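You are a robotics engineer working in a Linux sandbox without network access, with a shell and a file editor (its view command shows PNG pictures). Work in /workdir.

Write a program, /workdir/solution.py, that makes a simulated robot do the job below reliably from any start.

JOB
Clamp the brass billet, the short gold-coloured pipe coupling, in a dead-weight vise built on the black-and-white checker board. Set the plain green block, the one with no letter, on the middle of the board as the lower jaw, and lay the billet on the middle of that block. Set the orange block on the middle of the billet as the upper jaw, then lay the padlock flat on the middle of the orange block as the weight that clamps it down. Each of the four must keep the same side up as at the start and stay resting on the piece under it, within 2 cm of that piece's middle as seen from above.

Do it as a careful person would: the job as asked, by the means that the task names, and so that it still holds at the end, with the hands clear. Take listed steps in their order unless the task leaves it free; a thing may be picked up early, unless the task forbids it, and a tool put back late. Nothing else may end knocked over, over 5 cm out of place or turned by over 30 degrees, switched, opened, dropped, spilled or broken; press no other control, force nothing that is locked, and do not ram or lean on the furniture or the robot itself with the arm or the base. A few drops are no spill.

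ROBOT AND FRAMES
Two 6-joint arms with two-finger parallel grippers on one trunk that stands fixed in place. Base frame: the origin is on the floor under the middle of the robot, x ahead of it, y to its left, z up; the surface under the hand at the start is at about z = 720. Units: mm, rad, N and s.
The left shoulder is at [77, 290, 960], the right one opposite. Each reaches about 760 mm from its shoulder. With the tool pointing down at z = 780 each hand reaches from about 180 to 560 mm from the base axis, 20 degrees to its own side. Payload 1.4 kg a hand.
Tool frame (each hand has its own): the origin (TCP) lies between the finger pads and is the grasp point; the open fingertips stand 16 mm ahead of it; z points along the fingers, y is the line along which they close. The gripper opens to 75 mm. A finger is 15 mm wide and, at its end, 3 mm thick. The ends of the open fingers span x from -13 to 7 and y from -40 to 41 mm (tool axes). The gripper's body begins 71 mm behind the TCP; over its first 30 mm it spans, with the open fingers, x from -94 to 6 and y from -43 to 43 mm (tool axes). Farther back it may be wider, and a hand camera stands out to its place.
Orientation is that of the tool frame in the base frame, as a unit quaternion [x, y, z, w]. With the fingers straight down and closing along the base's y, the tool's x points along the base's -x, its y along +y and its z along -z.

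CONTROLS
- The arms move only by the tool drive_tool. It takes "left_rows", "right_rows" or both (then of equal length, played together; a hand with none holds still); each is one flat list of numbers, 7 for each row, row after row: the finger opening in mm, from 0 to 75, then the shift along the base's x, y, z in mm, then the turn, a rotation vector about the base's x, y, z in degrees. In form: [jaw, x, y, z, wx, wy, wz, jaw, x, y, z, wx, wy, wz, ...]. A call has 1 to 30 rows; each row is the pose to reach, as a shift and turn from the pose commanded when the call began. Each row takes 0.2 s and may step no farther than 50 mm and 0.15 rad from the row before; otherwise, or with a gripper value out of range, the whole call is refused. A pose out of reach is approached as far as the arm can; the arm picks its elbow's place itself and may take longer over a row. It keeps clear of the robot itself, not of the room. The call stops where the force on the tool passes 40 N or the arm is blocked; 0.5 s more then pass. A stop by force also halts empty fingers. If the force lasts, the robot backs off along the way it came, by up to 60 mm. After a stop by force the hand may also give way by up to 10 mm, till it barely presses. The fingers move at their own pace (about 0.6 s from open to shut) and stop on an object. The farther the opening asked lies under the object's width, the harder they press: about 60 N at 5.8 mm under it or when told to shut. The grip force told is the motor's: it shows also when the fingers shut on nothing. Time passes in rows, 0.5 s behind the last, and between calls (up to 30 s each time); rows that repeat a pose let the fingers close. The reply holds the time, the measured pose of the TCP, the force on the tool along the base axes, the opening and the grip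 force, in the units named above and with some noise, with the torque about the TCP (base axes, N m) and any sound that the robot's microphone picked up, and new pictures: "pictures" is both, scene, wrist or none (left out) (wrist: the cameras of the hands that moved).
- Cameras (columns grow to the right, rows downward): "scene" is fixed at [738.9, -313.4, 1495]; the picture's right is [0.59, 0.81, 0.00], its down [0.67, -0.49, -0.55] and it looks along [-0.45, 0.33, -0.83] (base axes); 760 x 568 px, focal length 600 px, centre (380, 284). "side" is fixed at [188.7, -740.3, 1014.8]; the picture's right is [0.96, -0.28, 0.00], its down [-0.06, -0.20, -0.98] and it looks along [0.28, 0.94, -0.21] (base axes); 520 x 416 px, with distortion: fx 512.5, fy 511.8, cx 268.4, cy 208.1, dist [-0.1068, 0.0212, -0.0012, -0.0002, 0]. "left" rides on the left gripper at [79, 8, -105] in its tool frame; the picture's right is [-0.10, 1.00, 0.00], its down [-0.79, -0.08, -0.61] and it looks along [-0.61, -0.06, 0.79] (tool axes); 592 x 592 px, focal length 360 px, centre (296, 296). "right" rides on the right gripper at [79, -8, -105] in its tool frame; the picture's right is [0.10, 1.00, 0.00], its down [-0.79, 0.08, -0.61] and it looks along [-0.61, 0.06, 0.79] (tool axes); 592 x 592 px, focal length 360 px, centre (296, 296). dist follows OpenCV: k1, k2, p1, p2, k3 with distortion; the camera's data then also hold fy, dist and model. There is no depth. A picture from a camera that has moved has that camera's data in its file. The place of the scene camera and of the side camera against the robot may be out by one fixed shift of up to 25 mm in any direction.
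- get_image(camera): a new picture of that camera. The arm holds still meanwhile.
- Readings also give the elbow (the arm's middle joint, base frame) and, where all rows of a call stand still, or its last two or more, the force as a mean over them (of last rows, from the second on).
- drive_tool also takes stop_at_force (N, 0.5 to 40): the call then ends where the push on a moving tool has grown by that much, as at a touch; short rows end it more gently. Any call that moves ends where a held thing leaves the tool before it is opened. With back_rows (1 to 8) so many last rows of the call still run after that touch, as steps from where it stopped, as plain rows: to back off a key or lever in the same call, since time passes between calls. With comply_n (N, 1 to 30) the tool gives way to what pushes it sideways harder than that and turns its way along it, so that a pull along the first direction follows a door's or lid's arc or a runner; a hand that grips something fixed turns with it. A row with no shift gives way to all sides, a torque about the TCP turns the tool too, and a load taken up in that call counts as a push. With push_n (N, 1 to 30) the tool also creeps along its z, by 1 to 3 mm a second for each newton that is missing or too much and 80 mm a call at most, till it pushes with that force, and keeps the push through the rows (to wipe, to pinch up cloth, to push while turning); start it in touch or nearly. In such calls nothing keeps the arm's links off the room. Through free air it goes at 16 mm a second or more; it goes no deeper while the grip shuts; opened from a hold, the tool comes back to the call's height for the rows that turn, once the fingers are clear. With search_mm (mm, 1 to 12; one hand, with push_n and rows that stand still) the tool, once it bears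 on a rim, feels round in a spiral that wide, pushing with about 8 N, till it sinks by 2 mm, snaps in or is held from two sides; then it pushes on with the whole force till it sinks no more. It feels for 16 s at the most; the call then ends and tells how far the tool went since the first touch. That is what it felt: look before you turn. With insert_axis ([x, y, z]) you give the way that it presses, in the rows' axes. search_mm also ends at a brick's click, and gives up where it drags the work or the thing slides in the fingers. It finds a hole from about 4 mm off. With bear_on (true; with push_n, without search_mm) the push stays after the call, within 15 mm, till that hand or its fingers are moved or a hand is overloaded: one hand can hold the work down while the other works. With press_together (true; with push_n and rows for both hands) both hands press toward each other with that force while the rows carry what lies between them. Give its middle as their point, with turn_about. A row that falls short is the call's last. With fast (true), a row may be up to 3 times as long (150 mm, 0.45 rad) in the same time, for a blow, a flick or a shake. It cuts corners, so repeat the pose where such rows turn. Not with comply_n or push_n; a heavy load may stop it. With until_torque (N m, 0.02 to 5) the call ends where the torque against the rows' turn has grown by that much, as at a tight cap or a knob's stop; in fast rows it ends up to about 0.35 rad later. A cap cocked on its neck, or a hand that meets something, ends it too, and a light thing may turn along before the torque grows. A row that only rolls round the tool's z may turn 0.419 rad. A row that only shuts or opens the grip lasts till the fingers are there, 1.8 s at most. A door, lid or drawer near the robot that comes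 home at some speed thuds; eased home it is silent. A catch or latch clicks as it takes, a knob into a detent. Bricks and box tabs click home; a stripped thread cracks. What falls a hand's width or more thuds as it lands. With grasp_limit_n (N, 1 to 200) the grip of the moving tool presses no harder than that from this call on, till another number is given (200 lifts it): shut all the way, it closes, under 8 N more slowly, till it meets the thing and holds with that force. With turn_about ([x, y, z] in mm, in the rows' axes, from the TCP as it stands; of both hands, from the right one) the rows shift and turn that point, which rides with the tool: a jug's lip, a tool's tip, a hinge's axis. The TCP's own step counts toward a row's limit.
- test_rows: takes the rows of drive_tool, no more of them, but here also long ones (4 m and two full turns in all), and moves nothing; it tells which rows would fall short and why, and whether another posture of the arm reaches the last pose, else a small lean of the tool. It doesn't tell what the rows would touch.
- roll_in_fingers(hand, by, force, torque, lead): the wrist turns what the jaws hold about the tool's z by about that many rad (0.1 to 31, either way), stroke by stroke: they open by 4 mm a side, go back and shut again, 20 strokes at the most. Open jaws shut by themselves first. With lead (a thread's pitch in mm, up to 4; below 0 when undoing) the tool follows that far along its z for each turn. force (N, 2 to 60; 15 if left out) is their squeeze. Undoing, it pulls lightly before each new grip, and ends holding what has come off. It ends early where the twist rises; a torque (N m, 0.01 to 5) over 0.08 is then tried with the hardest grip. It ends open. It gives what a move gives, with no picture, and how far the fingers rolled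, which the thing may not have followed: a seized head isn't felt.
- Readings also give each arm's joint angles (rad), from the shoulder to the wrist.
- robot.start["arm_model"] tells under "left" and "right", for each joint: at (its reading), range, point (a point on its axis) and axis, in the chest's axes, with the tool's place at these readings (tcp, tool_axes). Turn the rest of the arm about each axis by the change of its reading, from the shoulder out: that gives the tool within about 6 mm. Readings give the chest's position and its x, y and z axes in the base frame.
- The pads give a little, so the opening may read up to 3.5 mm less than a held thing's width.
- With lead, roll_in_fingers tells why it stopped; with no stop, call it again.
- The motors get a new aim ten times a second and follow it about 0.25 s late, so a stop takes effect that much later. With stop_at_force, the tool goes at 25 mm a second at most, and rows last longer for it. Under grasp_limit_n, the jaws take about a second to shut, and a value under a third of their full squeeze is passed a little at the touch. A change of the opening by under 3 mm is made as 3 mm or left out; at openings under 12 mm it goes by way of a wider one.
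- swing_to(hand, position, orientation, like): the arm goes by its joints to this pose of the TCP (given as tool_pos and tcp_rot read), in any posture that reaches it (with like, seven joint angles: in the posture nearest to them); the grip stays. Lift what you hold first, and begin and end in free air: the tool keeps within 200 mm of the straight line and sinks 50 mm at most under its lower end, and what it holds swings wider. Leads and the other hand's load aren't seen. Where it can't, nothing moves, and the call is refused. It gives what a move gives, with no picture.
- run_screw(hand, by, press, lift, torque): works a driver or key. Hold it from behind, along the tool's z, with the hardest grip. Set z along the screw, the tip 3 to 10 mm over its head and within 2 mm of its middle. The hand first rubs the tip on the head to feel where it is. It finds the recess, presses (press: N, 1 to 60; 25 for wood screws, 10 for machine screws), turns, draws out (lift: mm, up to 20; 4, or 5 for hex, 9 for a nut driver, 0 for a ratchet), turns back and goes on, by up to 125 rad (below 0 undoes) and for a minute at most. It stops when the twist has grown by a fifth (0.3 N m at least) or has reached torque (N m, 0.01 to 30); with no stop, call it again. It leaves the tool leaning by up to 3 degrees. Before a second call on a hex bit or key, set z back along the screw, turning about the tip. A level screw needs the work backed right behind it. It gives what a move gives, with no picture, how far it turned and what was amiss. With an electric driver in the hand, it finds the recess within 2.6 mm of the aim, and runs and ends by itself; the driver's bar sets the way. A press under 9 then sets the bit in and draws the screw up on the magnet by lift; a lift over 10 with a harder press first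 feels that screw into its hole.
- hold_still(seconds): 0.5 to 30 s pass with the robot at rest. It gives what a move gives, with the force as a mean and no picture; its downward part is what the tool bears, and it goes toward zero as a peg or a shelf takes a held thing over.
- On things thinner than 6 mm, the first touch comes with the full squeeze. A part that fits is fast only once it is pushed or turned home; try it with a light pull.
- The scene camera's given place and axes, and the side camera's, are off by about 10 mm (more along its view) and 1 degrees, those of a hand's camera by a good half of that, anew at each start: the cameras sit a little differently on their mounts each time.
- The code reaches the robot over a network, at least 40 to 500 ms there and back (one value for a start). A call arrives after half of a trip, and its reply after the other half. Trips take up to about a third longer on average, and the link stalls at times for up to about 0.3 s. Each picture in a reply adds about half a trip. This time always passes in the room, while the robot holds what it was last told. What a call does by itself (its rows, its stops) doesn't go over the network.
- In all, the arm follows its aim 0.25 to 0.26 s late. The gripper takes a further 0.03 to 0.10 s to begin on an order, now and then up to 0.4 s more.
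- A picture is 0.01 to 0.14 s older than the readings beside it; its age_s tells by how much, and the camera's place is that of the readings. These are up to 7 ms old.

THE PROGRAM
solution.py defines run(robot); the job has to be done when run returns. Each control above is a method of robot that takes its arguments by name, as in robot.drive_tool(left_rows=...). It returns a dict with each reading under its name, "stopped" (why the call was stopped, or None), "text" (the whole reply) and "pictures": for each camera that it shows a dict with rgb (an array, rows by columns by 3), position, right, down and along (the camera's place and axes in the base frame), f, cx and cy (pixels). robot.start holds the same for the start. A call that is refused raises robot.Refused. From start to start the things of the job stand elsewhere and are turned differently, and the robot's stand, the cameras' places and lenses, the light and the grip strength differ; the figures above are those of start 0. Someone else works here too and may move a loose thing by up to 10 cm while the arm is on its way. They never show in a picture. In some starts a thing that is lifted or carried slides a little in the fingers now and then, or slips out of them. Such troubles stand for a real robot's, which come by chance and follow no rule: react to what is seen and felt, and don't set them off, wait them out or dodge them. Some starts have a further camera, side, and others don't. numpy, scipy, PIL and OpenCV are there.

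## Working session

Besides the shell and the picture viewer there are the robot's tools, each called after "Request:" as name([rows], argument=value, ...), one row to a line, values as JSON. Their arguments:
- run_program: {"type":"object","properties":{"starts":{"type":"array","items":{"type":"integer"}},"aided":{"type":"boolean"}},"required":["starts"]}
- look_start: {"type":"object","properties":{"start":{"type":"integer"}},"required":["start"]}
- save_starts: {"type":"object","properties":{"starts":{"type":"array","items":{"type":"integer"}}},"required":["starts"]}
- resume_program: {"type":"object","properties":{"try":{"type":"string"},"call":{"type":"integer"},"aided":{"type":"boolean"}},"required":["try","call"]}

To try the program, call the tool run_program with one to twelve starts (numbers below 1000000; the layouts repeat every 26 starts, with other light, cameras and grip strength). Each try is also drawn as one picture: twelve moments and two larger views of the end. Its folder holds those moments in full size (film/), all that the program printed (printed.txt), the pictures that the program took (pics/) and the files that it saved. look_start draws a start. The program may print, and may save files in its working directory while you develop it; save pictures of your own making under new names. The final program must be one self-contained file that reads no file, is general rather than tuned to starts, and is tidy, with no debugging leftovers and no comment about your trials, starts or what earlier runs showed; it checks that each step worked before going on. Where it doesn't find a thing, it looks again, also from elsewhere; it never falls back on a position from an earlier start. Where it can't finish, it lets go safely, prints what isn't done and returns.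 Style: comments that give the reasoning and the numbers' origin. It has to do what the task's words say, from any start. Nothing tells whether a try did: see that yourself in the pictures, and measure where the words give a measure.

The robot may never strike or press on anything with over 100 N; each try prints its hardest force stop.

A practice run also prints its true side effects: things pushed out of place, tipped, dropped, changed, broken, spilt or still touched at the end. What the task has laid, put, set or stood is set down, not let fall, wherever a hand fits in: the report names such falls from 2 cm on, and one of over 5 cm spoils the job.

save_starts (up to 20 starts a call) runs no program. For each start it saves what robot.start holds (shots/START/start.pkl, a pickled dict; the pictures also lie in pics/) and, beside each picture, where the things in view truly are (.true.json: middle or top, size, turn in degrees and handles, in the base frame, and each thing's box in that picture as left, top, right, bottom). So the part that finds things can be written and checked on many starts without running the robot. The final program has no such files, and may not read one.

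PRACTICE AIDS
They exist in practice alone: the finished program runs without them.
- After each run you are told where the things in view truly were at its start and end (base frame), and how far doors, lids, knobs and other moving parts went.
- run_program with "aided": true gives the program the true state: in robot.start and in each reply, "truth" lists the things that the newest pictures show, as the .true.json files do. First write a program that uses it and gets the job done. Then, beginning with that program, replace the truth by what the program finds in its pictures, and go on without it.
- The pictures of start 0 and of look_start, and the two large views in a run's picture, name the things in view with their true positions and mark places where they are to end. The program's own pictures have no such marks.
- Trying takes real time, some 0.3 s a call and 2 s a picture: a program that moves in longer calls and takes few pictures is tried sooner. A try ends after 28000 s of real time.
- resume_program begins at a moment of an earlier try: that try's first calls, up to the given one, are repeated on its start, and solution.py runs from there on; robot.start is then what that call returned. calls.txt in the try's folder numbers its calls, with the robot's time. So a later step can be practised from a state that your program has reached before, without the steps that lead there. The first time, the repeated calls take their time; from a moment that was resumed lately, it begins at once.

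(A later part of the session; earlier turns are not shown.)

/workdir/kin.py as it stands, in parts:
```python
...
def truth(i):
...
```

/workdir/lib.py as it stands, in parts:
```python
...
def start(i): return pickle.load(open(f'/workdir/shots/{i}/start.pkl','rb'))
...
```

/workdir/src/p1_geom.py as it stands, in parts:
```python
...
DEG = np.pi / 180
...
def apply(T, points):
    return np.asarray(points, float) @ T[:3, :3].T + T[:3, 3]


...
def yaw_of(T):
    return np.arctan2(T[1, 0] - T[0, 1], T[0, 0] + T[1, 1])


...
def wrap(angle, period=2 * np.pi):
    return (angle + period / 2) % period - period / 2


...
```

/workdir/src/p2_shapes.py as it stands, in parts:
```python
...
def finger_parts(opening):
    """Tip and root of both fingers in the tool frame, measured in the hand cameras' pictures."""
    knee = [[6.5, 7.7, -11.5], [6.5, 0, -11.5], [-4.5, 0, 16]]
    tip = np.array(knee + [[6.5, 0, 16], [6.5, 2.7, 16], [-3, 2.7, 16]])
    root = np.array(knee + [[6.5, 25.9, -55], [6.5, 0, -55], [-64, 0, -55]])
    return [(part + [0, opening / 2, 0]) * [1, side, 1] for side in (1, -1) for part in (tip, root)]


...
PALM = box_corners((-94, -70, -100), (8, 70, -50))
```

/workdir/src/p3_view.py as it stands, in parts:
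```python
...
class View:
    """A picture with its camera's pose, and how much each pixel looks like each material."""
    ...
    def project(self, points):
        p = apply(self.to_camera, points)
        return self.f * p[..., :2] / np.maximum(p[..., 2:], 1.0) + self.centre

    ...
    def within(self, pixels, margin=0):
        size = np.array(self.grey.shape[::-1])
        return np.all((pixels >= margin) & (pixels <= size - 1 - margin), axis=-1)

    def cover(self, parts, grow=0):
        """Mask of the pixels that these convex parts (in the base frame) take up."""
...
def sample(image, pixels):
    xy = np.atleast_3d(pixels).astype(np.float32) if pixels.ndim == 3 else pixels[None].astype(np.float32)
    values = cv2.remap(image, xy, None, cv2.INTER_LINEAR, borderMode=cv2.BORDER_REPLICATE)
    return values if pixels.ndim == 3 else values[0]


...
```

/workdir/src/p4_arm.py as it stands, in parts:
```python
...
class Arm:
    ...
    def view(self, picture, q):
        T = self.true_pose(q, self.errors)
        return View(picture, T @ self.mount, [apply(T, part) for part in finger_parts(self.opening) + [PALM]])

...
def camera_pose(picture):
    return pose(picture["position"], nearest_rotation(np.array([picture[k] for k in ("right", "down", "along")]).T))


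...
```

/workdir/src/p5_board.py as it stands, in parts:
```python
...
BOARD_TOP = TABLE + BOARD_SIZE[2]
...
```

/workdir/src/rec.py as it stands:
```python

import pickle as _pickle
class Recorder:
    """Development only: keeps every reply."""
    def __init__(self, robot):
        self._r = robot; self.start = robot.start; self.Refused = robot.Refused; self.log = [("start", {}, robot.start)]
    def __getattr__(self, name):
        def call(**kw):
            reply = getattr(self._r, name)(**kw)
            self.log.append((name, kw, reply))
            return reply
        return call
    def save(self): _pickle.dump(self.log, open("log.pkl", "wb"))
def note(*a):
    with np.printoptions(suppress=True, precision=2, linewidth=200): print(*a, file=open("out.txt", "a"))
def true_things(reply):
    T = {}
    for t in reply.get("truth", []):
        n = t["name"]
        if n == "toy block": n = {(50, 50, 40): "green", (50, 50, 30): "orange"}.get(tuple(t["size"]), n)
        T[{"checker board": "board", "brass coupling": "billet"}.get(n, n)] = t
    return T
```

```bash
cd /workdir; cat exp3_body.py lib.py shapes_dev.py; cat f4.py; ls; ls runs; nproc; free -g
```

```text
def run(robot):
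    robot=Recorder(robot); keep=[]
    try:
        arms=[Arm(robot,s) for s in('right','left')]
        p=robot.start['pictures']['scene']; b=board_roughly(View(p,camera_pose(p))); note('rough',b,true_things(robot.start)['board'])
        if b is None: b=np.array(true_things(robot.start)['board']['centre'])
        park=lambda a: pose([240,a.base[1]*1.25,960],tool_axes(0,10*DEG))
        sights=[]
        arms[1].follow([park(arms[1])])
        for a in arms:
            C=[]
            for dy,el,D in itertools.product((-35,-18,0,18,35),(40,50,60,70),(260,320,400)):
                T=aimed(a,b,a.heading(b)+dy*DEG,el*DEG,D); q=a.posture(T)
                if q is not None and T[2,3]>900 and T[0,3]>280: C.append((T,q))
            S=[C[np.argmin([np.linalg.norm(q-np.mean([c[1] for c in C],0)) for T,q in C])]]
            while len(S)<6: S.append(max(C,key=lambda c:min(np.linalg.norm(c[1]-s[1]) for s in S)))
            S.sort(key=lambda s:s[1][5]); pics=[]
            for T,q in S:
                a.follow([T]); v=a.look(); pics.append(robot.log[-1][2]['pictures'][a.side]); B=board_in_camera(v)
                note(a.side,len(C),T[:3,3],'err',difference(a.tool,T)*[1,1,1,57,57,57],B is not None,a.friction.T.ravel()/DEG,robot.log[-1][2]['t'])
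                if B is not None: sights.append((a,a.q,B))
            m=a.mount; a.find_mount(pics); note('mount',difference(a.mount,m)*[1,1,1,57,57,57])
            T=pose([440,a.base[1]*0.55,1040],tool_axes(0,30*DEG)); a.follow([T]); a.look(); keep.append(('survey',a.side,a.q,len(robot.log)-1))
            a.follow([park(a)])
        E,board,mis=fit_arm_errors(arms,sights); note(E/DEG,board[:3,3],yaw_of(board)/DEG,mis)
        for a,e in zip(arms,E): a.errors=e[:9]; a.mount=a.mount@pose(turn=e[9:])
        for a,names in zip(arms,(('billet','padlock'),('green','orange'))):
            for n in names:
                c=np.array(true_things(robot.log[-1][2]).get(n,true_things(robot.start)[n])['centre'])
                for dy,el,D in [(-35,45,190),(0,55,190),(35,45,190),(0,32,180)]:
                    T=aimed(a,c,a.heading(c)+dy*DEG,el*DEG,D,22*DEG)
                    if a.posture(T) is None or T[0,3]>515: continue
                    a.follow([T]); e0=difference(a.tool,T)[:3]; a.settle(T,0.7); a.look(); note(n,e0,difference(a.tool,T)[:3],robot.log[-1][2]['t']); keep.append((n,a.side,a.q,len(robot.log)-1))
            a.follow([moved(a.tool,[-20,0,100]),park(a)])
        A={a.side:a for a in arms}
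        _pickle.dump([(n,s,A[s].true_pose(q,A[s].errors),A[s].mount,robot.log[i][2],board) for n,s,q,i in keep],open('keep.pkl','wb'))
    finally: robot.save()
import glob as _g
for _f in sorted(_g.glob('/workdir/src/p*.py'))+['/workdir/src/rec.py']: exec(compile(open(_f).read(),_f,'exec'))
import pickle, json, sys
np.set_printoptions(suppress=True,linewidth=200,precision=2)
def start(i): return pickle.load(open(f'/workdir/shots/{i}/start.pkl','rb'))
from kin import truth
def draw(view,parts,hidden=None,im=None,k=3,col=(255,0,0)):
    if im is None: im=cv2.resize(view.rgb.astype(np.uint8),None,fx=k,fy=k,interpolation=cv2.INTER_CUBIC)
    _,px,_,_=outline(view,parts,view.cover([]) if hidden is None else hidden)
    for u in px: cv2.circle(im,tuple(int(x) for x in np.round((u+.5)*k-.5)),1,col,-1)
    return im
import numpy as np, itertools
def rounded_box(size, corner, edge):
    """Box about the origin: upright edges rounded by corner, top and bottom edges by edge."""
    half = np.array(size) / 2
    points = []
    for a, b in itertools.product(np.linspace(0, np.pi / 2, 5), np.linspace(0, np.pi / 2, 4)):
        r = corner - edge + edge * np.cos(b)
        points.append([half[0] - corner + r * np.cos(a), half[1] - corner + r * np.sin(a), half[2] - edge + edge * np.sin(b)])
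    return np.concatenate([np.array(points) * s for s in itertools.product((-1, 1), repeat=3)])
def nut(x0, x1, flats, chamfer, endr):
    """Hexagon along x that lies on a flat, its corners turned off at both ends."""
    a = np.arange(24) * np.pi / 12
    r = flats / 2 / np.cos((a % (np.pi / 3)) - np.pi / 6)
    cut = chamfer * np.maximum(r - endr,0) / (r.max() - endr)
    rings = [(x0 + 0 * a, np.minimum(r,endr)), (x0 + cut, r), (x1 - cut, r), (x1 + 0 * a, np.minimum(r,endr))]
    return np.concatenate([np.c_[x, k * np.cos(a), k * np.sin(a)] for x, k in rings])
def cyl(x0,x1,r):
    a = np.arange(24) * np.pi / 12
    return np.concatenate([np.c_[x+0*a,r*np.cos(a),r*np.sin(a)] for x in(x0,x1)])
def billet(p):
    L,x0,F,ch,er,w,F2,r=p
    return [nut(x0,L,F,ch,er),nut(-L,-x0,F,ch,er),nut(-w,w,F2,ch*0.6,F2/2*er/13.5),cyl(-x0,x0,r)]
def lock(p): return [rounded_box(p[:3],p[3],p[4])]
def block(p): return [rounded_box([p[0],p[0],p[1]],p[2],p[3])]
def finger(p,g,s):
    xt,w0,zk,wk,zb,wb,xi,zi,xb,xf,zt=p
    tip=[[xf,0,zt],[xf,w0,zt],[xt,0,zt],[xt,w0,zt],[xf,wk,zk],[xf,0,zk],[xi,0,zi]]
    root=[[xf,wk,zk],[xf,0,zk],[xi,0,zi],[xf,wb,zb],[xf,0,zb],[xb,0,zb]]
    return [(np.array(x,float)+[0,g,0])*[1,s,1] for x in(tip,root)]
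src=open('f2.py').read(); exec(src[:src.index('ims=[]')])
mk,p,sig,mat=spec['billet']; p=np.array([26,10.7,27,1.5,13,3.3,24,10.5])
for roll in(0,10,20,30,40,50):
    F=[fit(v,[(mat,mk(p))],G@pose(turn=(roll*DEG,0,0)),np.array([10,10,3,.5*DEG,.5*DEG,5*DEG]),v.fingers,26) for st,v,G in items['billet']]
    print(roll,np.array([f.match for f in F]),np.mean([f.T[2,3] for f in F]))
it2=[(st,v,G@pose(turn=(30*DEG,0,0))) for st,v,G in items['billet']]; spread=np.array([10,10,3,.5*DEG,.5*DEG,5*DEG])
for it in range(5):
    F=[fit(v,[(mat,mk(p))],G,spread,v.fingers,26) for st,v,G in it2]
    p,r,sd=shape_step([(v,f.T,G,spread,v.fingers) for (st,v,G),f in zip(it2,F)],mk,p,sig,mat)
print(p,r,np.array([f.match for f in F]),np.array([f.T[2,3] for f in F]))
K=pickle.load(open('runs/004_start4/log.pkl','rb')); X=[r['pictures']['right']['rgb'] for t,c,r in K if t=='billet']; Y=[r['pictures']['right']['rgb'] for t,c,r in K if t=='padlock']
a=cv2.resize(X[4][190:320,230:350],None,fx=4,fy=4,interpolation=cv2.INTER_CUBIC); b=cv2.resize(Y[4][300:378,270:342],(480,520),interpolation=cv2.INTER_CUBIC)
c=cv2.resize(start(0)['pictures']['side']['rgb'][255:294,250:286],(480,520),interpolation=cv2.INTER_CUBIC)
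cv2.imwrite('viz/a.png',np.hstack([a,b,c])[:,:,::-1])
a1.py
a2.py
a3.py
a4.py
a5.py
a6.py
a7.py
a8.py
cal1.pkl
cal4.pkl
cal6.pkl
devlib.py
exp1_body.py
exp2_body.py
exp3_body.py
f1.py
f2.py
f3.py
f4.py
kin.py
lib.py
pics
r1.py
runs
shapes_dev.py
sheet.py
shots
solution.py
src
start0
truth_all.txt
viz
003_start1
003_start4
003_start6
004_start21
004_start4
005_start12
005_start18
005_start7
005_start9
006_start7
007_start12
007_start18
007_start9
2
               total        used        free      shared  buff/cache   available
Mem:               3           0           3           0           0           3
Swap:              0           0           0
```

View /workdir/start0/pics/000_scene.png

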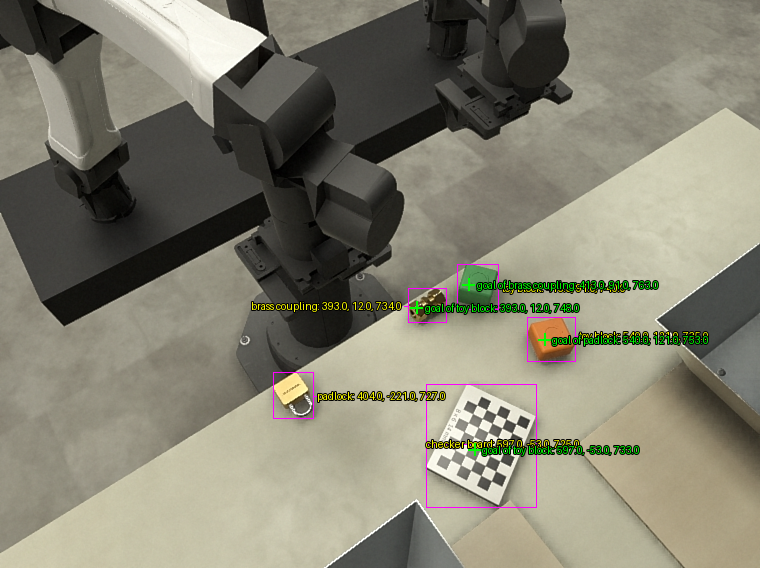

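```bash
cd /workdir; cat kin.py | head -60; head -40 truth_all.txt; cat f2.py; ls runs/007_start9 runs/007_start9/*/ | head -70; cat sheet.py
```

```text
import numpy as np, pickle, json
from scipy.spatial.transform import Rotation as Rot
from scipy.optimize import least_squares
J=[0,1,3,4,5,6]
class Arm:
    def __init__(s,start,side):
        m=start['arm_model'][side]
        s.at=np.array(m['at'])[J]; s.rng=np.array(m['range'])[J]
        s.pt=np.array(m['point'])[J]+np.array([0,0,960.]); s.ax=np.array(m['axis'])[J]
        s.ax/=np.linalg.norm(s.ax,axis=1)[:,None]
        s.tcp=np.array(m['tcp'])+np.array([0,0,960.])
        U,_,V=np.linalg.svd(np.array(m['tool_axes']).T); s.R0=U@V
    def fk(s,q,full=False):
        R=np.eye(3);t=np.zeros(3);P=[];A=[]
        for i in range(6):
            P.append(R@s.pt[i]+t);A.append(R@s.ax[i])
            r=Rot.from_rotvec(s.ax[i]*(q[i]-s.at[i])).as_matrix()
            t=t+R@(s.pt[i]-r@s.pt[i]);R=R@r
        if full: return R@s.tcp+t,R@s.R0,np.array(P),np.array(A)
        return R@s.tcp+t,R@s.R0
    def ik(s,p,R,q0=None,it=60):
        q=(s.at if q0 is None else q0).copy()
        for _ in range(it):
            pp,RR,P,A=s.fk(q,True)
            e=np.r_[p-pp,200*Rot.from_matrix(R@RR.T).as_rotvec()]
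            if np.linalg.norm(e)<0.05: break
            Jm=np.vstack([np.cross(A,pp-P).T,200*A.T])
            dq=np.linalg.solve(Jm.T@Jm+100*np.eye(6),Jm.T@e)
            dq*=min(1,0.4/np.abs(dq).max())
            q=np.clip(q+dq,s.rng[:,0],s.rng[:,1])
        return q,np.linalg.norm(e)
def toolR(yaw,tilt):
    return Rot.from_euler('z',yaw,degrees=True).as_matrix()@Rot.from_euler('y',-tilt,degrees=True).as_matrix()@np.diag([-1.,1,-1])
def truth(i):
    T={}
    for c in ['scene','left','right','side']:
        for t in json.load(open(f'shots/{i}/pics/000_{c}.true.json'))['things']:
            n=t['name']
            if n=='toy block':
                if t['size']==[50,50,40]: n='green'
                elif t['size']==[50,50,30]: n='orange'
            n={'checker board':'board','brass coupling':'billet'}.get(n,n)
            T[n]=t
    return T
def start(i): return pickle.load(open(f'shots/{i}/start.pkl','rb'))
0
    brass coupling [393.0, 12.0, 734.0] [52.0, 31.0, 27.0] -90.0 0 [720.0, 747.0] sclerisi 
    checker board [597.0, -53.0, 725.0] [130.0, 100.0, 10.0] -63.0 0 [720.0, 730.0] sclerisi 
    padlock [404.0, -221.0, 727.0] [40.0, 62.0, 15.0] -90.0 0 [720.0, 735.0] sclerisi 
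    toy block [413.0, 91.0, 740.0] [50.0, 50.0, 40.0] 37.0 0 [720.0, 760.0] sclerisi 
    toy block [540.0, 121.0, 735.0] [50.0, 50.0, 30.0] 69.0 0 [720.0, 750.0] sclerisi 
1
    brass coupling [387.0, 21.0, 734.0] [52.0, 31.0, 27.0] -90.0 0 [720.0, 747.0] sclerisi 
    checker board [559.0, -42.0, 725.0] [130.0, 100.0, 10.0] 168.0 0 [720.0, 730.0] sclerisi 
    padlock [413.0, -82.0, 727.0] [40.0, 62.0, 15.0] -90.0 0 [720.0, 735.0] sclerisi 
    toy block [446.0, 127.0, 740.0] [50.0, 50.0, 40.0] -117.0 0 [720.0, 760.0] sclerisi 
    toy block [608.0, 121.0, 735.0] [50.0, 50.0, 30.0] 117.0 0 [720.0, 750.0] sclerisi 
2
    brass coupling [355.0, -51.0, 734.0] [52.0, 31.0, 27.0] -90.0 0 [720.0, 747.0] sclerisi 
    checker board [525.0, -75.0, 725.0] [130.0, 100.0, 10.0] -144.0 0 [720.0, 730.0] sclerisi 
    padlock [361.0, -251.0, 727.0] [40.0, 62.0, 15.0] -90.0 0 [720.0, 735.0] sclerisi 
    toy block [391.0, 126.0, 740.0] [50.0, 50.0, 40.0] -149.0 0 [720.0, 760.0] sclerisi 
    toy block [528.0, 147.0, 735.0] [50.0, 50.0, 30.0] 137.0 0 [720.0, 750.0] sclerisi 
    yo-yo [727.0, 325.0, 748.0] [55.0, 55.0, 36.0] -89.0 0 [730.0, 766.0] sclerisi 
3
    brass coupling [499.0, -8.0, 734.0] [52.0, 31.0, 27.0] -90.0 0 [720.0, 747.0] sclerisi 
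    checker board [575.0, -128.0, 725.0] [130.0, 100.0, 10.0] 76.0 0 [720.0, 730.0] sclerisi 
    padlock [456.0, -210.0, 727.0] [40.0, 62.0, 15.0] -90.0 0 [720.0, 735.0] sclerisi 
    toy block [398.0, 74.0, 740.0] [50.0, 50.0, 40.0] 56.0 0 [720.0, 760.0] sclerisi 
    toy block [548.0, 83.0, 735.0] [50.0, 50.0, 30.0] -110.0 0 [720.0, 750.0] sclerisi 
4
    brass coupling [383.0, -72.0, 734.0] [52.0, 31.0, 27.0] -90.0 0 [720.0, 747.0] sclerisi 
    checker board [560.0, -9.0, 725.0] [130.0, 100.0, 10.0] 142.0 0 [720.0, 730.0] sclerisi 
    padlock [407.0, -182.0, 727.0] [40.0, 62.0, 15.0] -90.0 0 [720.0, 735.0] sclerisi 
    toy block [395.0, 107.0, 740.0] [50.0, 50.0, 40.0] 65.0 0 [720.0, 760.0] sclerisi 
    toy block [521.0, 164.0, 735.0] [50.0, 50.0, 30.0] 4.0 0 [720.0, 750.0] sclerisi 
5
    brass coupling [335.0, -21.0, 734.0] [52.0, 31.0, 27.0] -90.0 0 [720.0, 747.0] sclerisi 
    checker board [500.0, -116.0, 725.0] [130.0, 100.0, 10.0] 13.0 0 [720.0, 730.0] sclerisi 
    padlock [442.0, -215.0, 727.0] [40.0, 62.0, 15.0] -90.0 0 [720.0, 735.0] sclerisi 
    toy block [381.0, 110.0, 740.0] [50.0, 50.0, 40.0] -90.0 0 [720.0, 760.0] sclerisi 
    toy block [511.0, 120.0, 735.0] [50.0, 50.0, 30.0] -90.0 0 [720.0, 750.0] sclerisi 
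    yo-yo [727.0, 325.0, 748.0] [55.0, 55.0, 36.0] -89.0 0 [730.0, 766.0] sclerisi 
6
    brass coupling [436.0, 11.0, 734.0] [52.0, 31.0, 27.0] -90.0 0 [720.0, 747.0] sclerisi 
from lib import *
import shapes_dev as S
src=open('f1.py').read(); exec(src[src.index('def shape_step'):src.index("if __name__")])
R=['006_start7','007_start12','007_start18','007_start9']
items={}
for r in R:
    st=int(r.split('start')[1]); Tt=truth(st)
    for n,s,T,M,rep,b in pickle.load(open(f'runs/{r}/keep.pkl','rb')):
        if n=='survey': continue
        v=View(rep['pictures'][s],T@M,[apply(T,p) for p in finger_parts(75)+[PALM]])
        t=Tt[n]; dy=wrap(yaw_of(b)-Tt['board']['yaw']*DEG,np.pi)
        G=level(b[:3,3]-[0,0,5],dy)@level(np.array(t['centre'])-Tt['board']['centre'],t['yaw']*DEG)
        G[2,3]=TABLE+t['size'][2]/2
        if n=='padlock': G=G@pose([0,-12.5,0])
        items.setdefault(n,[]).append((st,v,G))
spec={'green':(S.block,[50,40,4,4],[1,1,2,2],'green'),'orange':(S.block,[50,30,4,4],[1,1,2,2],'orange'),
 'billet':(S.billet,[26,10,27,1.3,13,3,24,10.5],[.01,2,1,1,2,2,2,2],'brass'),'padlock':(S.lock,[40,37,15,4,1.5],[.01,2,1,2,1],'brass')}
ims=[]
for n,(mk,p,sig,mat) in spec.items():
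    p=np.array(p,float); spread=np.array([10,10,3,.5*DEG,.5*DEG,5*DEG])
    if n in('green','orange'): sig[0]=.01
    for it in range(5):
        F=[fit(v,[(mat,mk(p))],G,spread,v.fingers,26) for st,v,G in items[n]]
        p,r,sd=shape_step([(v,f.T,G,spread,v.fingers) for (st,v,G),f in zip(items[n],F)],mk,p,sig,mat)
    print(n,p,'sd',sd,'res',round(r,2),'match',np.array([f.match for f in F]))
    for st in(7,12,18,9):
        D=np.array([difference(f.T,G)*[1,1,1,57,57,57] for (s,v,G),f in zip(items[n],F) if s==st])
        if len(D): print('   ',st,len(D),D.mean(0),D.std(0))
    for k in(0,-3):
        st,v,G=items[n][k]; im=draw(v,[apply(F[k].T,x) for x in mk(p)]); c=(v.project(F[k].T[:3,3])*3).astype(int)
        ims.append(im[c[1]-200:c[1]+200,c[0]-210:c[0]+210])
cv2.imwrite('viz/a.png',np.vstack([np.hstack(ims[::2]),np.hstack(ims[1::2])])[:,:,::-1])
runs/007_start9:
calls.txt
film
film.png
keep.pkl
log.pkl
out.txt
pics
printed.txt
solution.py

runs/007_start9/film/:
00_0s.png
01_22s.png
02_32s.png
03_52s.png
04_74s.png
05_84s.png
06_104s.png
07_116s.png
08_136s.png
09_162s.png
10_183s.png
11_217s.png

runs/007_start9/pics/:
000_left.json
000_left.png
000_right.json
000_right.png
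000_scene.json
000_scene.png
000_side.json
000_side.png
004_right.json
004_right.png
006_right.json
006_right.png
009_right.json
009_right.png
012_right.json
012_right.png
015_right.json
015_right.png
017_right.json
017_right.png
020_right.json
020_right.png
025_left.json
025_left.png
027_left.json
027_left.png
030_left.json
030_left.png
033_left.json
033_left.png
035_left.json
035_left.png
038_left.json
038_left.png
041_left.json
041_left.png
051_right.json
051_right.png
058_right.json
058_right.png
065_right.json
065_right.png
069_right.json
069_right.png
import pickle,numpy as np,cv2,sys
def sheet(ids,cam,out,cols=3,scale=0.8):
    ims=[]
    for i in ids:
        s=pickle.load(open(f'shots/{i}/start.pkl','rb'))
        im=s['pictures'][cam]['rgb'][:,:,::-1].copy()
        im=cv2.resize(im,None,fx=scale,fy=scale,interpolation=cv2.INTER_AREA)
        cv2.putText(im,str(i),(5,25),0,0.9,(0,0,255),2)
        ims.append(im)
    H=max(i.shape[0] for i in ims);W=max(i.shape[1] for i in ims)
    ims=[np.pad(i,((0,H-i.shape[0]),(0,W-i.shape[1]),(0,0))) for i in ims]
    while len(ims)%cols: ims.append(np.zeros_like(ims[0]))
    cv2.imwrite(out,np.vstack([np.hstack(ims[k:k+cols]) for k in range(0,len(ims),cols)]))
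if __name__=='__main__':
    sheet(range(0,9),'scene','viz/s0.png')
    sheet(range(9,18),'scene','viz/s1.png')
    sheet(range(18,27),'scene','viz/s2.png')
```

```bash
cd /workdir; cat > g1.py <<'E'
from lib import *
rows=[]
for r in ['006_start7','007_start12','007_start18','007_start9']:
    ims=[]
    for n,s,T,M,rep,b in pickle.load(open(f'runs/{r}/keep.pkl','rb')):
        if n!='survey': continue
        v=View(rep['pictures'][s],T@M,[apply(T,p) for p in finger_parts(75)+[PALM]])
        im=v.rgb.astype(np.uint8); m=(v.masks['bin']*255).astype(np.uint8)
        ims+= [im,np.dstack([m,m,m])]
    rows.append(np.hstack(ims))
cv2.imwrite('viz/a.png',cv2.resize(np.vstack(rows),None,fx=.7,fy=.7,interpolation=cv2.INTER_AREA)[:,:,::-1])
E
python3 g1.py
```

```text
(no output)
```

View /workdir/viz/a.png

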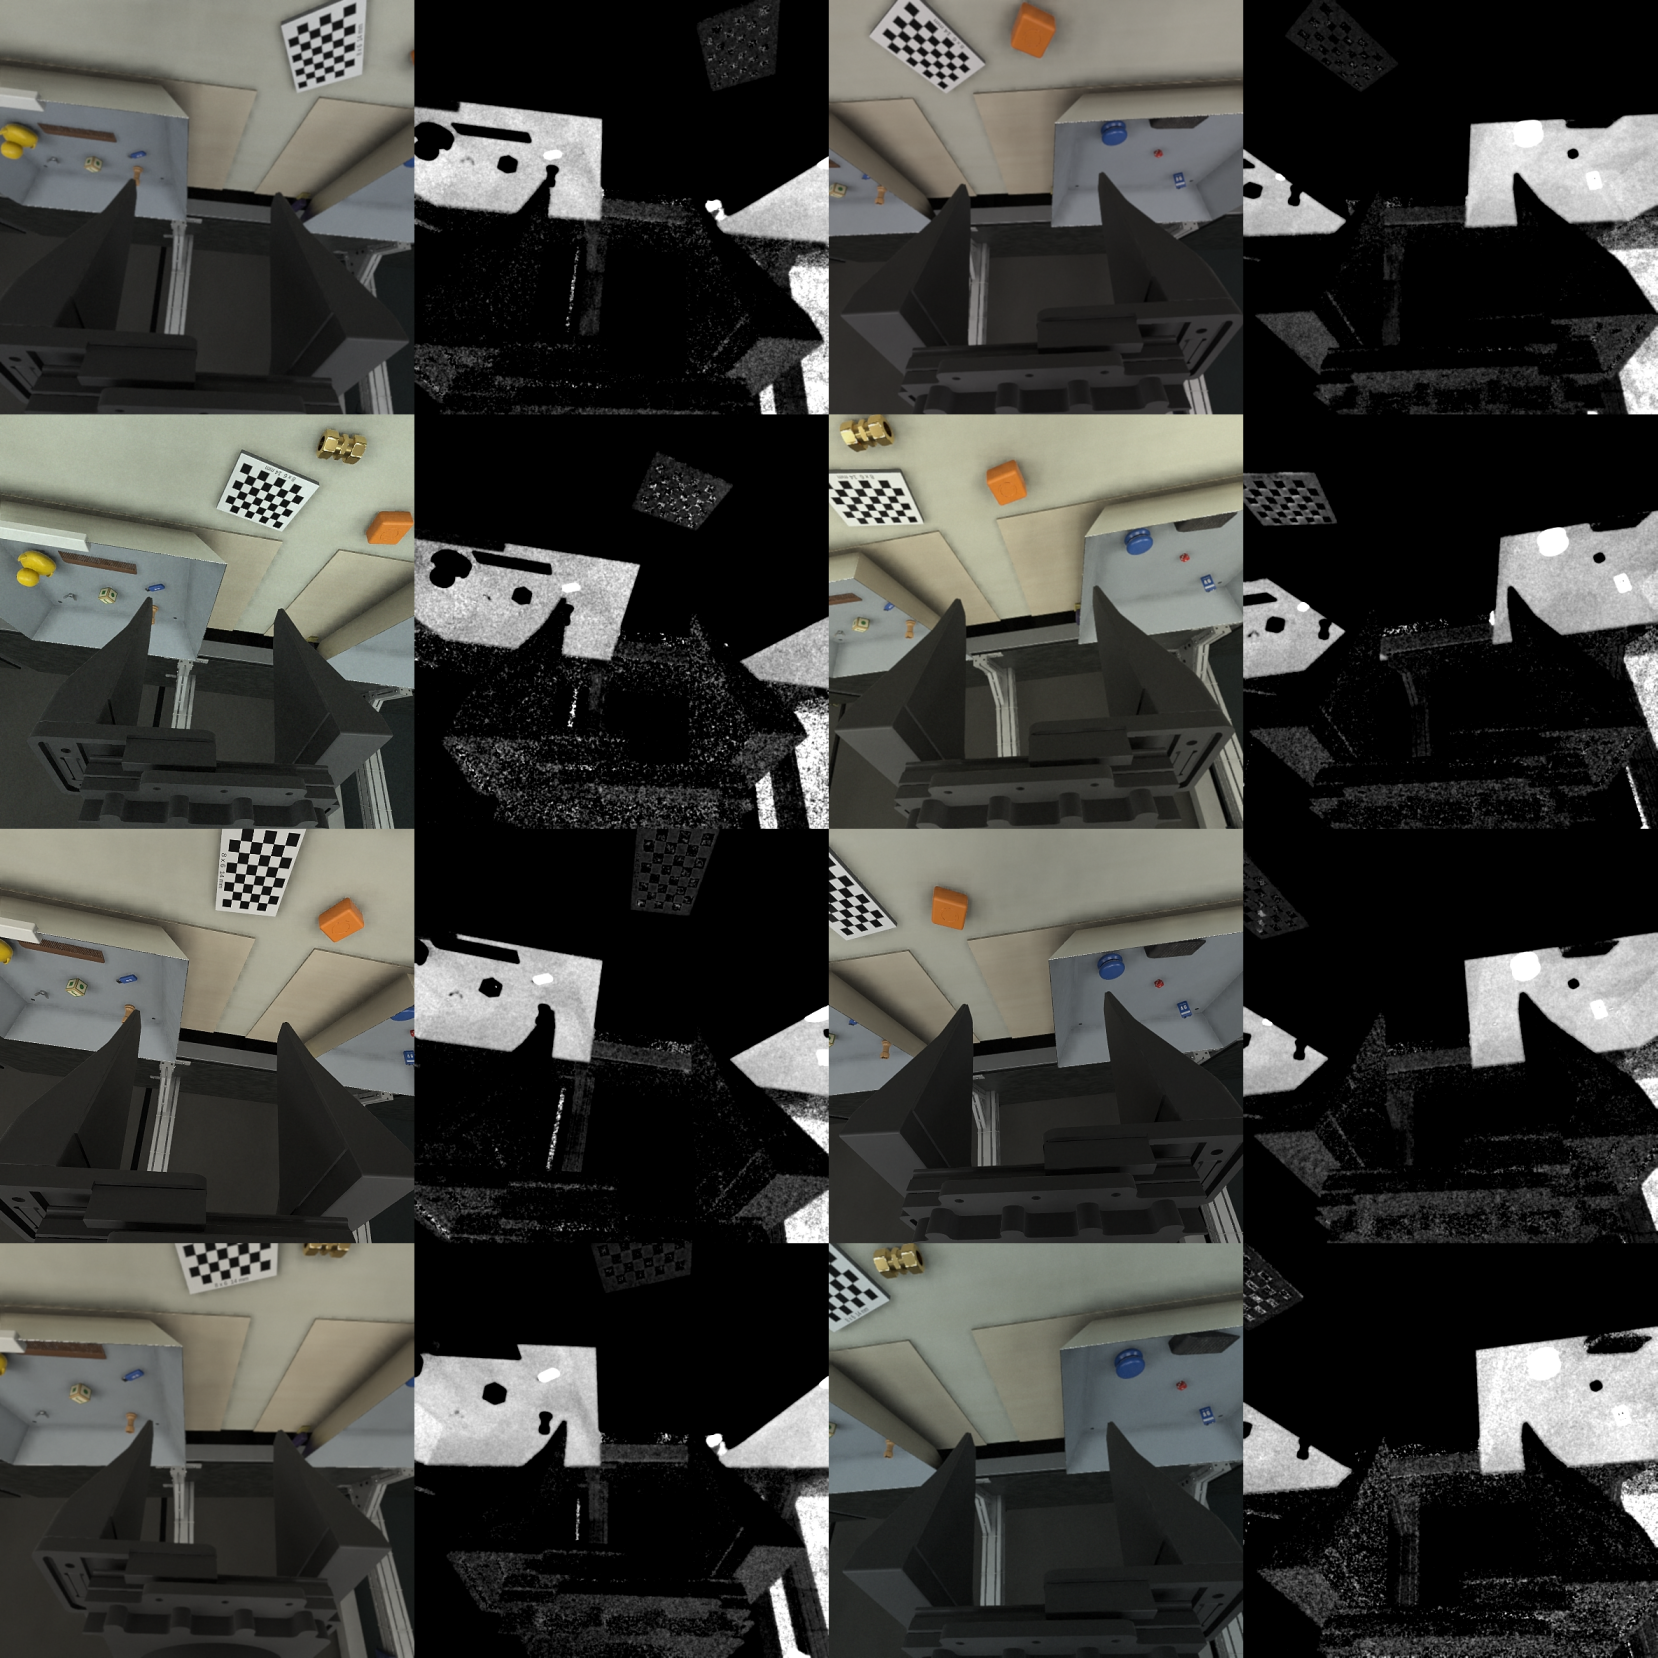

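```bash
cd /workdir; cat > g2.py <<'E'
from lib import *
import time
def find_board(view, hiders=()):
    x, y = np.meshgrid(np.arange(240.0, 760, 2), np.arange(-460.0, 460, 2))
    grid = np.dstack([x, y, np.full_like(x, BOARD_TOP)])
    pixels = view.project(grid)
    seen = view.within(pixels) & (sample(view.cover(view.fingers + list(hiders), 4), pixels) == 0)
    ink = (np.clip((0.6 - sample(view.grey, pixels) / view.white) / 0.25, -1, 1) * seen).astype(np.float32)
    u, v = np.meshgrid(*[np.arange(-72.0, 73, 2)] * 2)
    best = (0,)
    for yaw in np.arange(0, 360, 3) * DEG:
      if yaw<np.pi:
       for sg in (1,-1):
        a, b = u * np.cos(yaw) + v * np.sin(yaw), v * np.cos(yaw) - u * np.sin(yaw)
        pattern = sg*np.sign(np.sin(a * np.pi / 14) * np.sin(b * np.pi / 14)) * (np.abs(a) < 56) * (np.abs(b) < 42)
        _, score, _, (col, row) = cv2.minMaxLoc(cv2.filter2D(ink, -1, pattern.astype(np.float32), borderType=cv2.BORDER_CONSTANT))
        if score > best[0]:
            best = score, row, col, yaw, np.abs(pattern), sg
    score, row, col, yaw, area, sg = best
    shown = np.sum(np.pad(seen, 36)[row:row + 73, col:col + 73] * area)
    return grid[row,col], yaw/DEG, score/area.sum(), score/shown, sg
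for i in range(0,40):
    s=start(i); p=s['pictures']['scene']; t=time.time(); r=find_board(View(p,camera_pose(p))); T=truth(i)['board']
    print(i,r[0][:2]-T['centre'][:2],round(wrap(r[1]-T['yaw'],180)),np.round(r[2:],2),round(time.time()-t,2))
for r in ['006_start7','007_start12','007_start18','007_start9']:
    for n,s,T,M,rep,b in pickle.load(open(f'runs/{r}/keep.pkl','rb')):
        v=View(rep['pictures'][s],T@M,[apply(T,p) for p in finger_parts(75)+[PALM]])
        q=find_board(v); print(r,n,s,q[0]-b[:3,3],round(wrap(q[1]-yaw_of(b)/DEG,180)),np.round(q[2:],2))
E
python3 g2.py
```

```text
0 [11.  3.] 0 [0.43 0.43 1.  ] 0.62
1 [-21.   6.] 0 [0.8 0.8 1. ] 0.59
2 [-1. 17.] 0 [0.66 0.66 1.  ] 0.62
3 [-15.  12.] -1 [0.8 0.8 1. ] 0.61
4 [-8. 29.] -1 [ 0.49  0.49 -1.  ] 0.61
5 [ 0. 16.] -1 [0.44 0.44 1.  ] 0.62
6 [  6. -11.] 0 [0.86 0.86 1.  ] 0.61
7 [-44. -11.] 1 [0.49 0.49 1.  ] 0.57
8 [-7. -6.] 2 [0.61 0.69 1.  ] 0.57
9 [ 15. -10.] -1 [0.64 0.79 1.  ] 0.57
10 [-24. -11.] 1 [0.77 0.78 1.  ] 0.56
11 [17. -4.] 1 [0.83 0.83 1.  ] 0.58
12 [-18. -23.] 2 [0.47 0.48 1.  ] 0.56
13 [25.  2.] 1 [0.74 0.74 1.  ] 0.58
14 [14.  4.] 1 [0.79 0.79 1.  ] 0.57
15 [-3.  9.] 3 [0.59 0.59 1.  ] 0.57
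16 [-22.  18.] -1 [0.9 0.9 1. ] 0.57
17 [ 2. 12.] 0 [0.58 0.62 1.  ] 0.57
18 [-10.  52.] 0 [0.31 0.31 1.  ] 0.56
19 [ 2. 22.] -1 [0.39 0.39 1.  ] 0.56
20 [-6.  1.] 2 [0.75 0.75 1.  ] 0.56
21 [18. -8.] 1 [0.66 0.66 1.  ] 0.57
22 [ 19. -25.] 0 [0.49 0.49 1.  ] 0.55
23 [  3. -52.] -1 [0.85 0.85 1.  ] 0.55
24 [ 21. -11.] 1 [0.47 0.47 1.  ] 0.55
25 [-14. -20.] 2 [ 0.21  0.21 -1.  ] 0.54
26 [-11. -11.] 0 [0.8 0.8 1. ] 0.55
27 [-17. -12.] 0 [0.68 0.68 1.  ] 0.55
28 [ 1. 29.] 0 [0.67 0.67 1.  ] 0.56
29 [-29.  10.] -1 [0.13 0.13 1.  ] 0.55
30 [-2. 19.] 2 [0.8 0.8 1. ] 0.56
31 [-30.   6.] -1 [0.82 0.82 1.  ] 0.55
32 [-4. 33.] 0 [0.76 0.76 1.  ] 0.55
33 [ 0. 21.] 1 [0.79 0.79 1.  ] 0.55
34 [-27.   0.] -1 [0.64 0.64 1.  ] 0.55
35 [21. 30.] -1 [0.69 0.69 1.  ] 0.54
36 [-46.  -7.] 1 [0.6 0.6 1. ] 0.52
37 [-9. 26.] 1 [0.28 0.28 1.  ] 0.54
38 [36.  9.] 2 [0.77 0.77 1.  ] 0.53
39 [ -3. -26.] 1 [0.79 0.79 1.  ] 0.52
006_start7 survey right [ 1.89 -4.46  0.  ] 1 [0.72 0.72 1.  ]
006_start7 survey left [-2.11  7.54  0.  ] 1 [0.73 0.73 1.  ]
006_start7 billet right [ 1.89 -0.46  0.  ] 1 [0.62 0.62 1.  ]
006_start7 billet right [-0.11  1.54  0.  ] 1 [0.28 0.74 1.  ]
006_start7 billet right [-0.11 -0.46  0.  ] 1 [0.59 0.74 1.  ]
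006_start7 billet right [-2.11 -0.46  0.  ] 1 [0.4  0.54 1.  ]
006_start7 padlock right [  3.89 -16.46   0.  ] 1 [ 0.4   0.44 -1.  ]
006_start7 padlock right [ -8.11 -22.46   0.  ] 1 [0.15 0.33 1.  ]
006_start7 padlock right [-4.11 -6.46  0.  ] 1 [0.28 0.28 1.  ]
006_start7 padlock right [-126.11  -30.46    0.  ] 58 [0.09 0.12 1.  ]
006_start7 green left [55.89 41.54  0.  ] 4 [ 0.11  0.15 -1.  ]
006_start7 green left [-22.11   3.54   0.  ] 1 [0.3 0.4 1. ]
006_start7 green left [-2.11  1.54  0.  ] 1 [0.13 0.55 1.  ]
006_start7 green left [-8.11  7.54  0.  ] 1 [0.24 0.24 1.  ]
007_start12 survey right [ 1.   -2.49  0.  ] 0 [0.84 0.84 1.  ]
007_start12 survey left [-3.   11.51  0.  ] 0 [0.69 0.7  1.  ]
007_start12 billet right [-1.    1.51  0.  ] 0 [0.76 0.91 1.  ]
007_start12 billet right [-1.   -0.49  0.  ] 0 [0.81 0.9  1.  ]
007_start12 billet right [-11.    17.51   0.  ] 90 [ 0.52  0.63 -1.  ]
007_start12 billet right [ 3.   15.51  0.  ] 0 [ 0.75  0.78 -1.  ]
007_start12 padlock right [-3.   -2.49  0.  ] 0 [0.5  0.83 1.  ]
007_start12 padlock right [-3.   -4.49  0.  ] 0 [0.75 0.76 1.  ]
007_start12 padlock right [ 1.   -0.49  0.  ] 0 [0.32 0.79 1.  ]
007_start12 padlock right [-5.   -2.49  0.  ] 0 [0.67 0.67 1.  ]
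007_start12 green left [23.   91.51  0.  ] 42 [0.09 0.11 1.  ]
007_start12 green left [-37.    37.51   0.  ] 0 [ 0.17  0.21 -1.  ]
007_start12 green left [-37.    -2.49   0.  ] 90 [0.21 0.33 1.  ]
007_start12 green left [-9.   11.51  0.  ] 0 [0.27 0.27 1.  ]
007_start18 survey right [ 1.11 -3.56  0.  ] -1 [0.84 0.84 1.  ]
007_start18 survey left [-0.89 10.44  0.  ] 2 [0.49 0.8  1.  ]
007_start18 billet right [1.11 0.44 0.  ] -1 [0.71 0.81 1.  ]
007_start18 billet right [-0.89  0.44  0.  ] -1 [0.3  0.88 1.  ]
007_start18 billet right [-128.89  168.44    0.  ] 47 [ 0.11  0.11 -1.  ]
007_start18 billet right [-2.89  2.44  0.  ] -1 [0.27 0.87 1.  ]
007_start18 padlock right [-0.89 -1.56  0.  ] 2 [0.49 0.83 1.  ]
007_start18 padlock right [-0.89 -3.56  0.  ] 2 [0.78 0.79 1.  ]
007_start18 padlock right [ 1.11 -1.56  0.  ] 2 [0.54 0.8  1.  ]
007_start18 padlock right [-0.89  0.44  0.  ] 2 [0.74 0.76 1.  ]
007_start18 green left [-2.89  6.44  0.  ] -1 [0.57 0.64 1.  ]
007_start18 green left [ 3.11 34.44  0.  ] -1 [ 0.15  0.35 -1.  ]
007_start18 green left [-6.89  2.44  0.  ] -1 [0.6 0.7 1. ]
007_start18 green left [-8.89  8.44  0.  ] -1 [0.34 0.51 1.  ]
007_start9 survey right [ 0.07 -4.22  0.  ] 0 [0.43 0.77 1.  ]
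007_start9 survey left [12.07 13.78  0.  ] 0 [ 0.3   0.54 -1.  ]
007_start9 billet right [ 4.07 -0.22  0.  ] 0 [0.71 0.83 1.  ]
007_start9 billet right [ 8.07 33.78  0.  ] -90 [0.47 0.53 1.  ]
007_start9 billet right [-1.93 15.78  0.  ] -90 [0.22 0.71 1.  ]
007_start9 billet right [-5.93 29.78  0.  ] 0 [0.4  0.58 1.  ]
007_start9 padlock right [-1.93 -0.22  0.  ] 0 [0.4  0.66 1.  ]
007_start9 padlock right [-1.93 -0.22  0.  ] 0 [0.71 0.72 1.  ]
007_start9 padlock right [-1.93  1.78  0.  ] 0 [0.35 0.67 1.  ]
007_start9 padlock right [-5.93 -2.22  0.  ] 0 [0.44 0.44 1.  ]
007_start9 green left [-7.93  7.78  0.  ] 0 [0.33 0.43 1.  ]
007_start9 green left [-7.93  7.78  0.  ] 0 [0.27 0.56 1.  ]
007_start9 green left [-9.93  7.78  0.  ] 0 [0.5  0.52 1.  ]
007_start9 green left [-11.93  13.78   0.  ] 0 [0.17 0.2  1.  ]
007_start9 orange left [-3.93  9.78  0.  ] 0 [0.45 0.45 1.  ]
007_start9 orange left [-69.93 -24.22   0.  ] -3 [0.1 0.1 1. ]
007_start9 orange left [-19.93  91.78   0.  ] 18 [0.13 0.15 1.  ]
007_start9 orange left [-21.93  11.78   0.  ] 0 [ 0.26  0.3  -1.  ]
```

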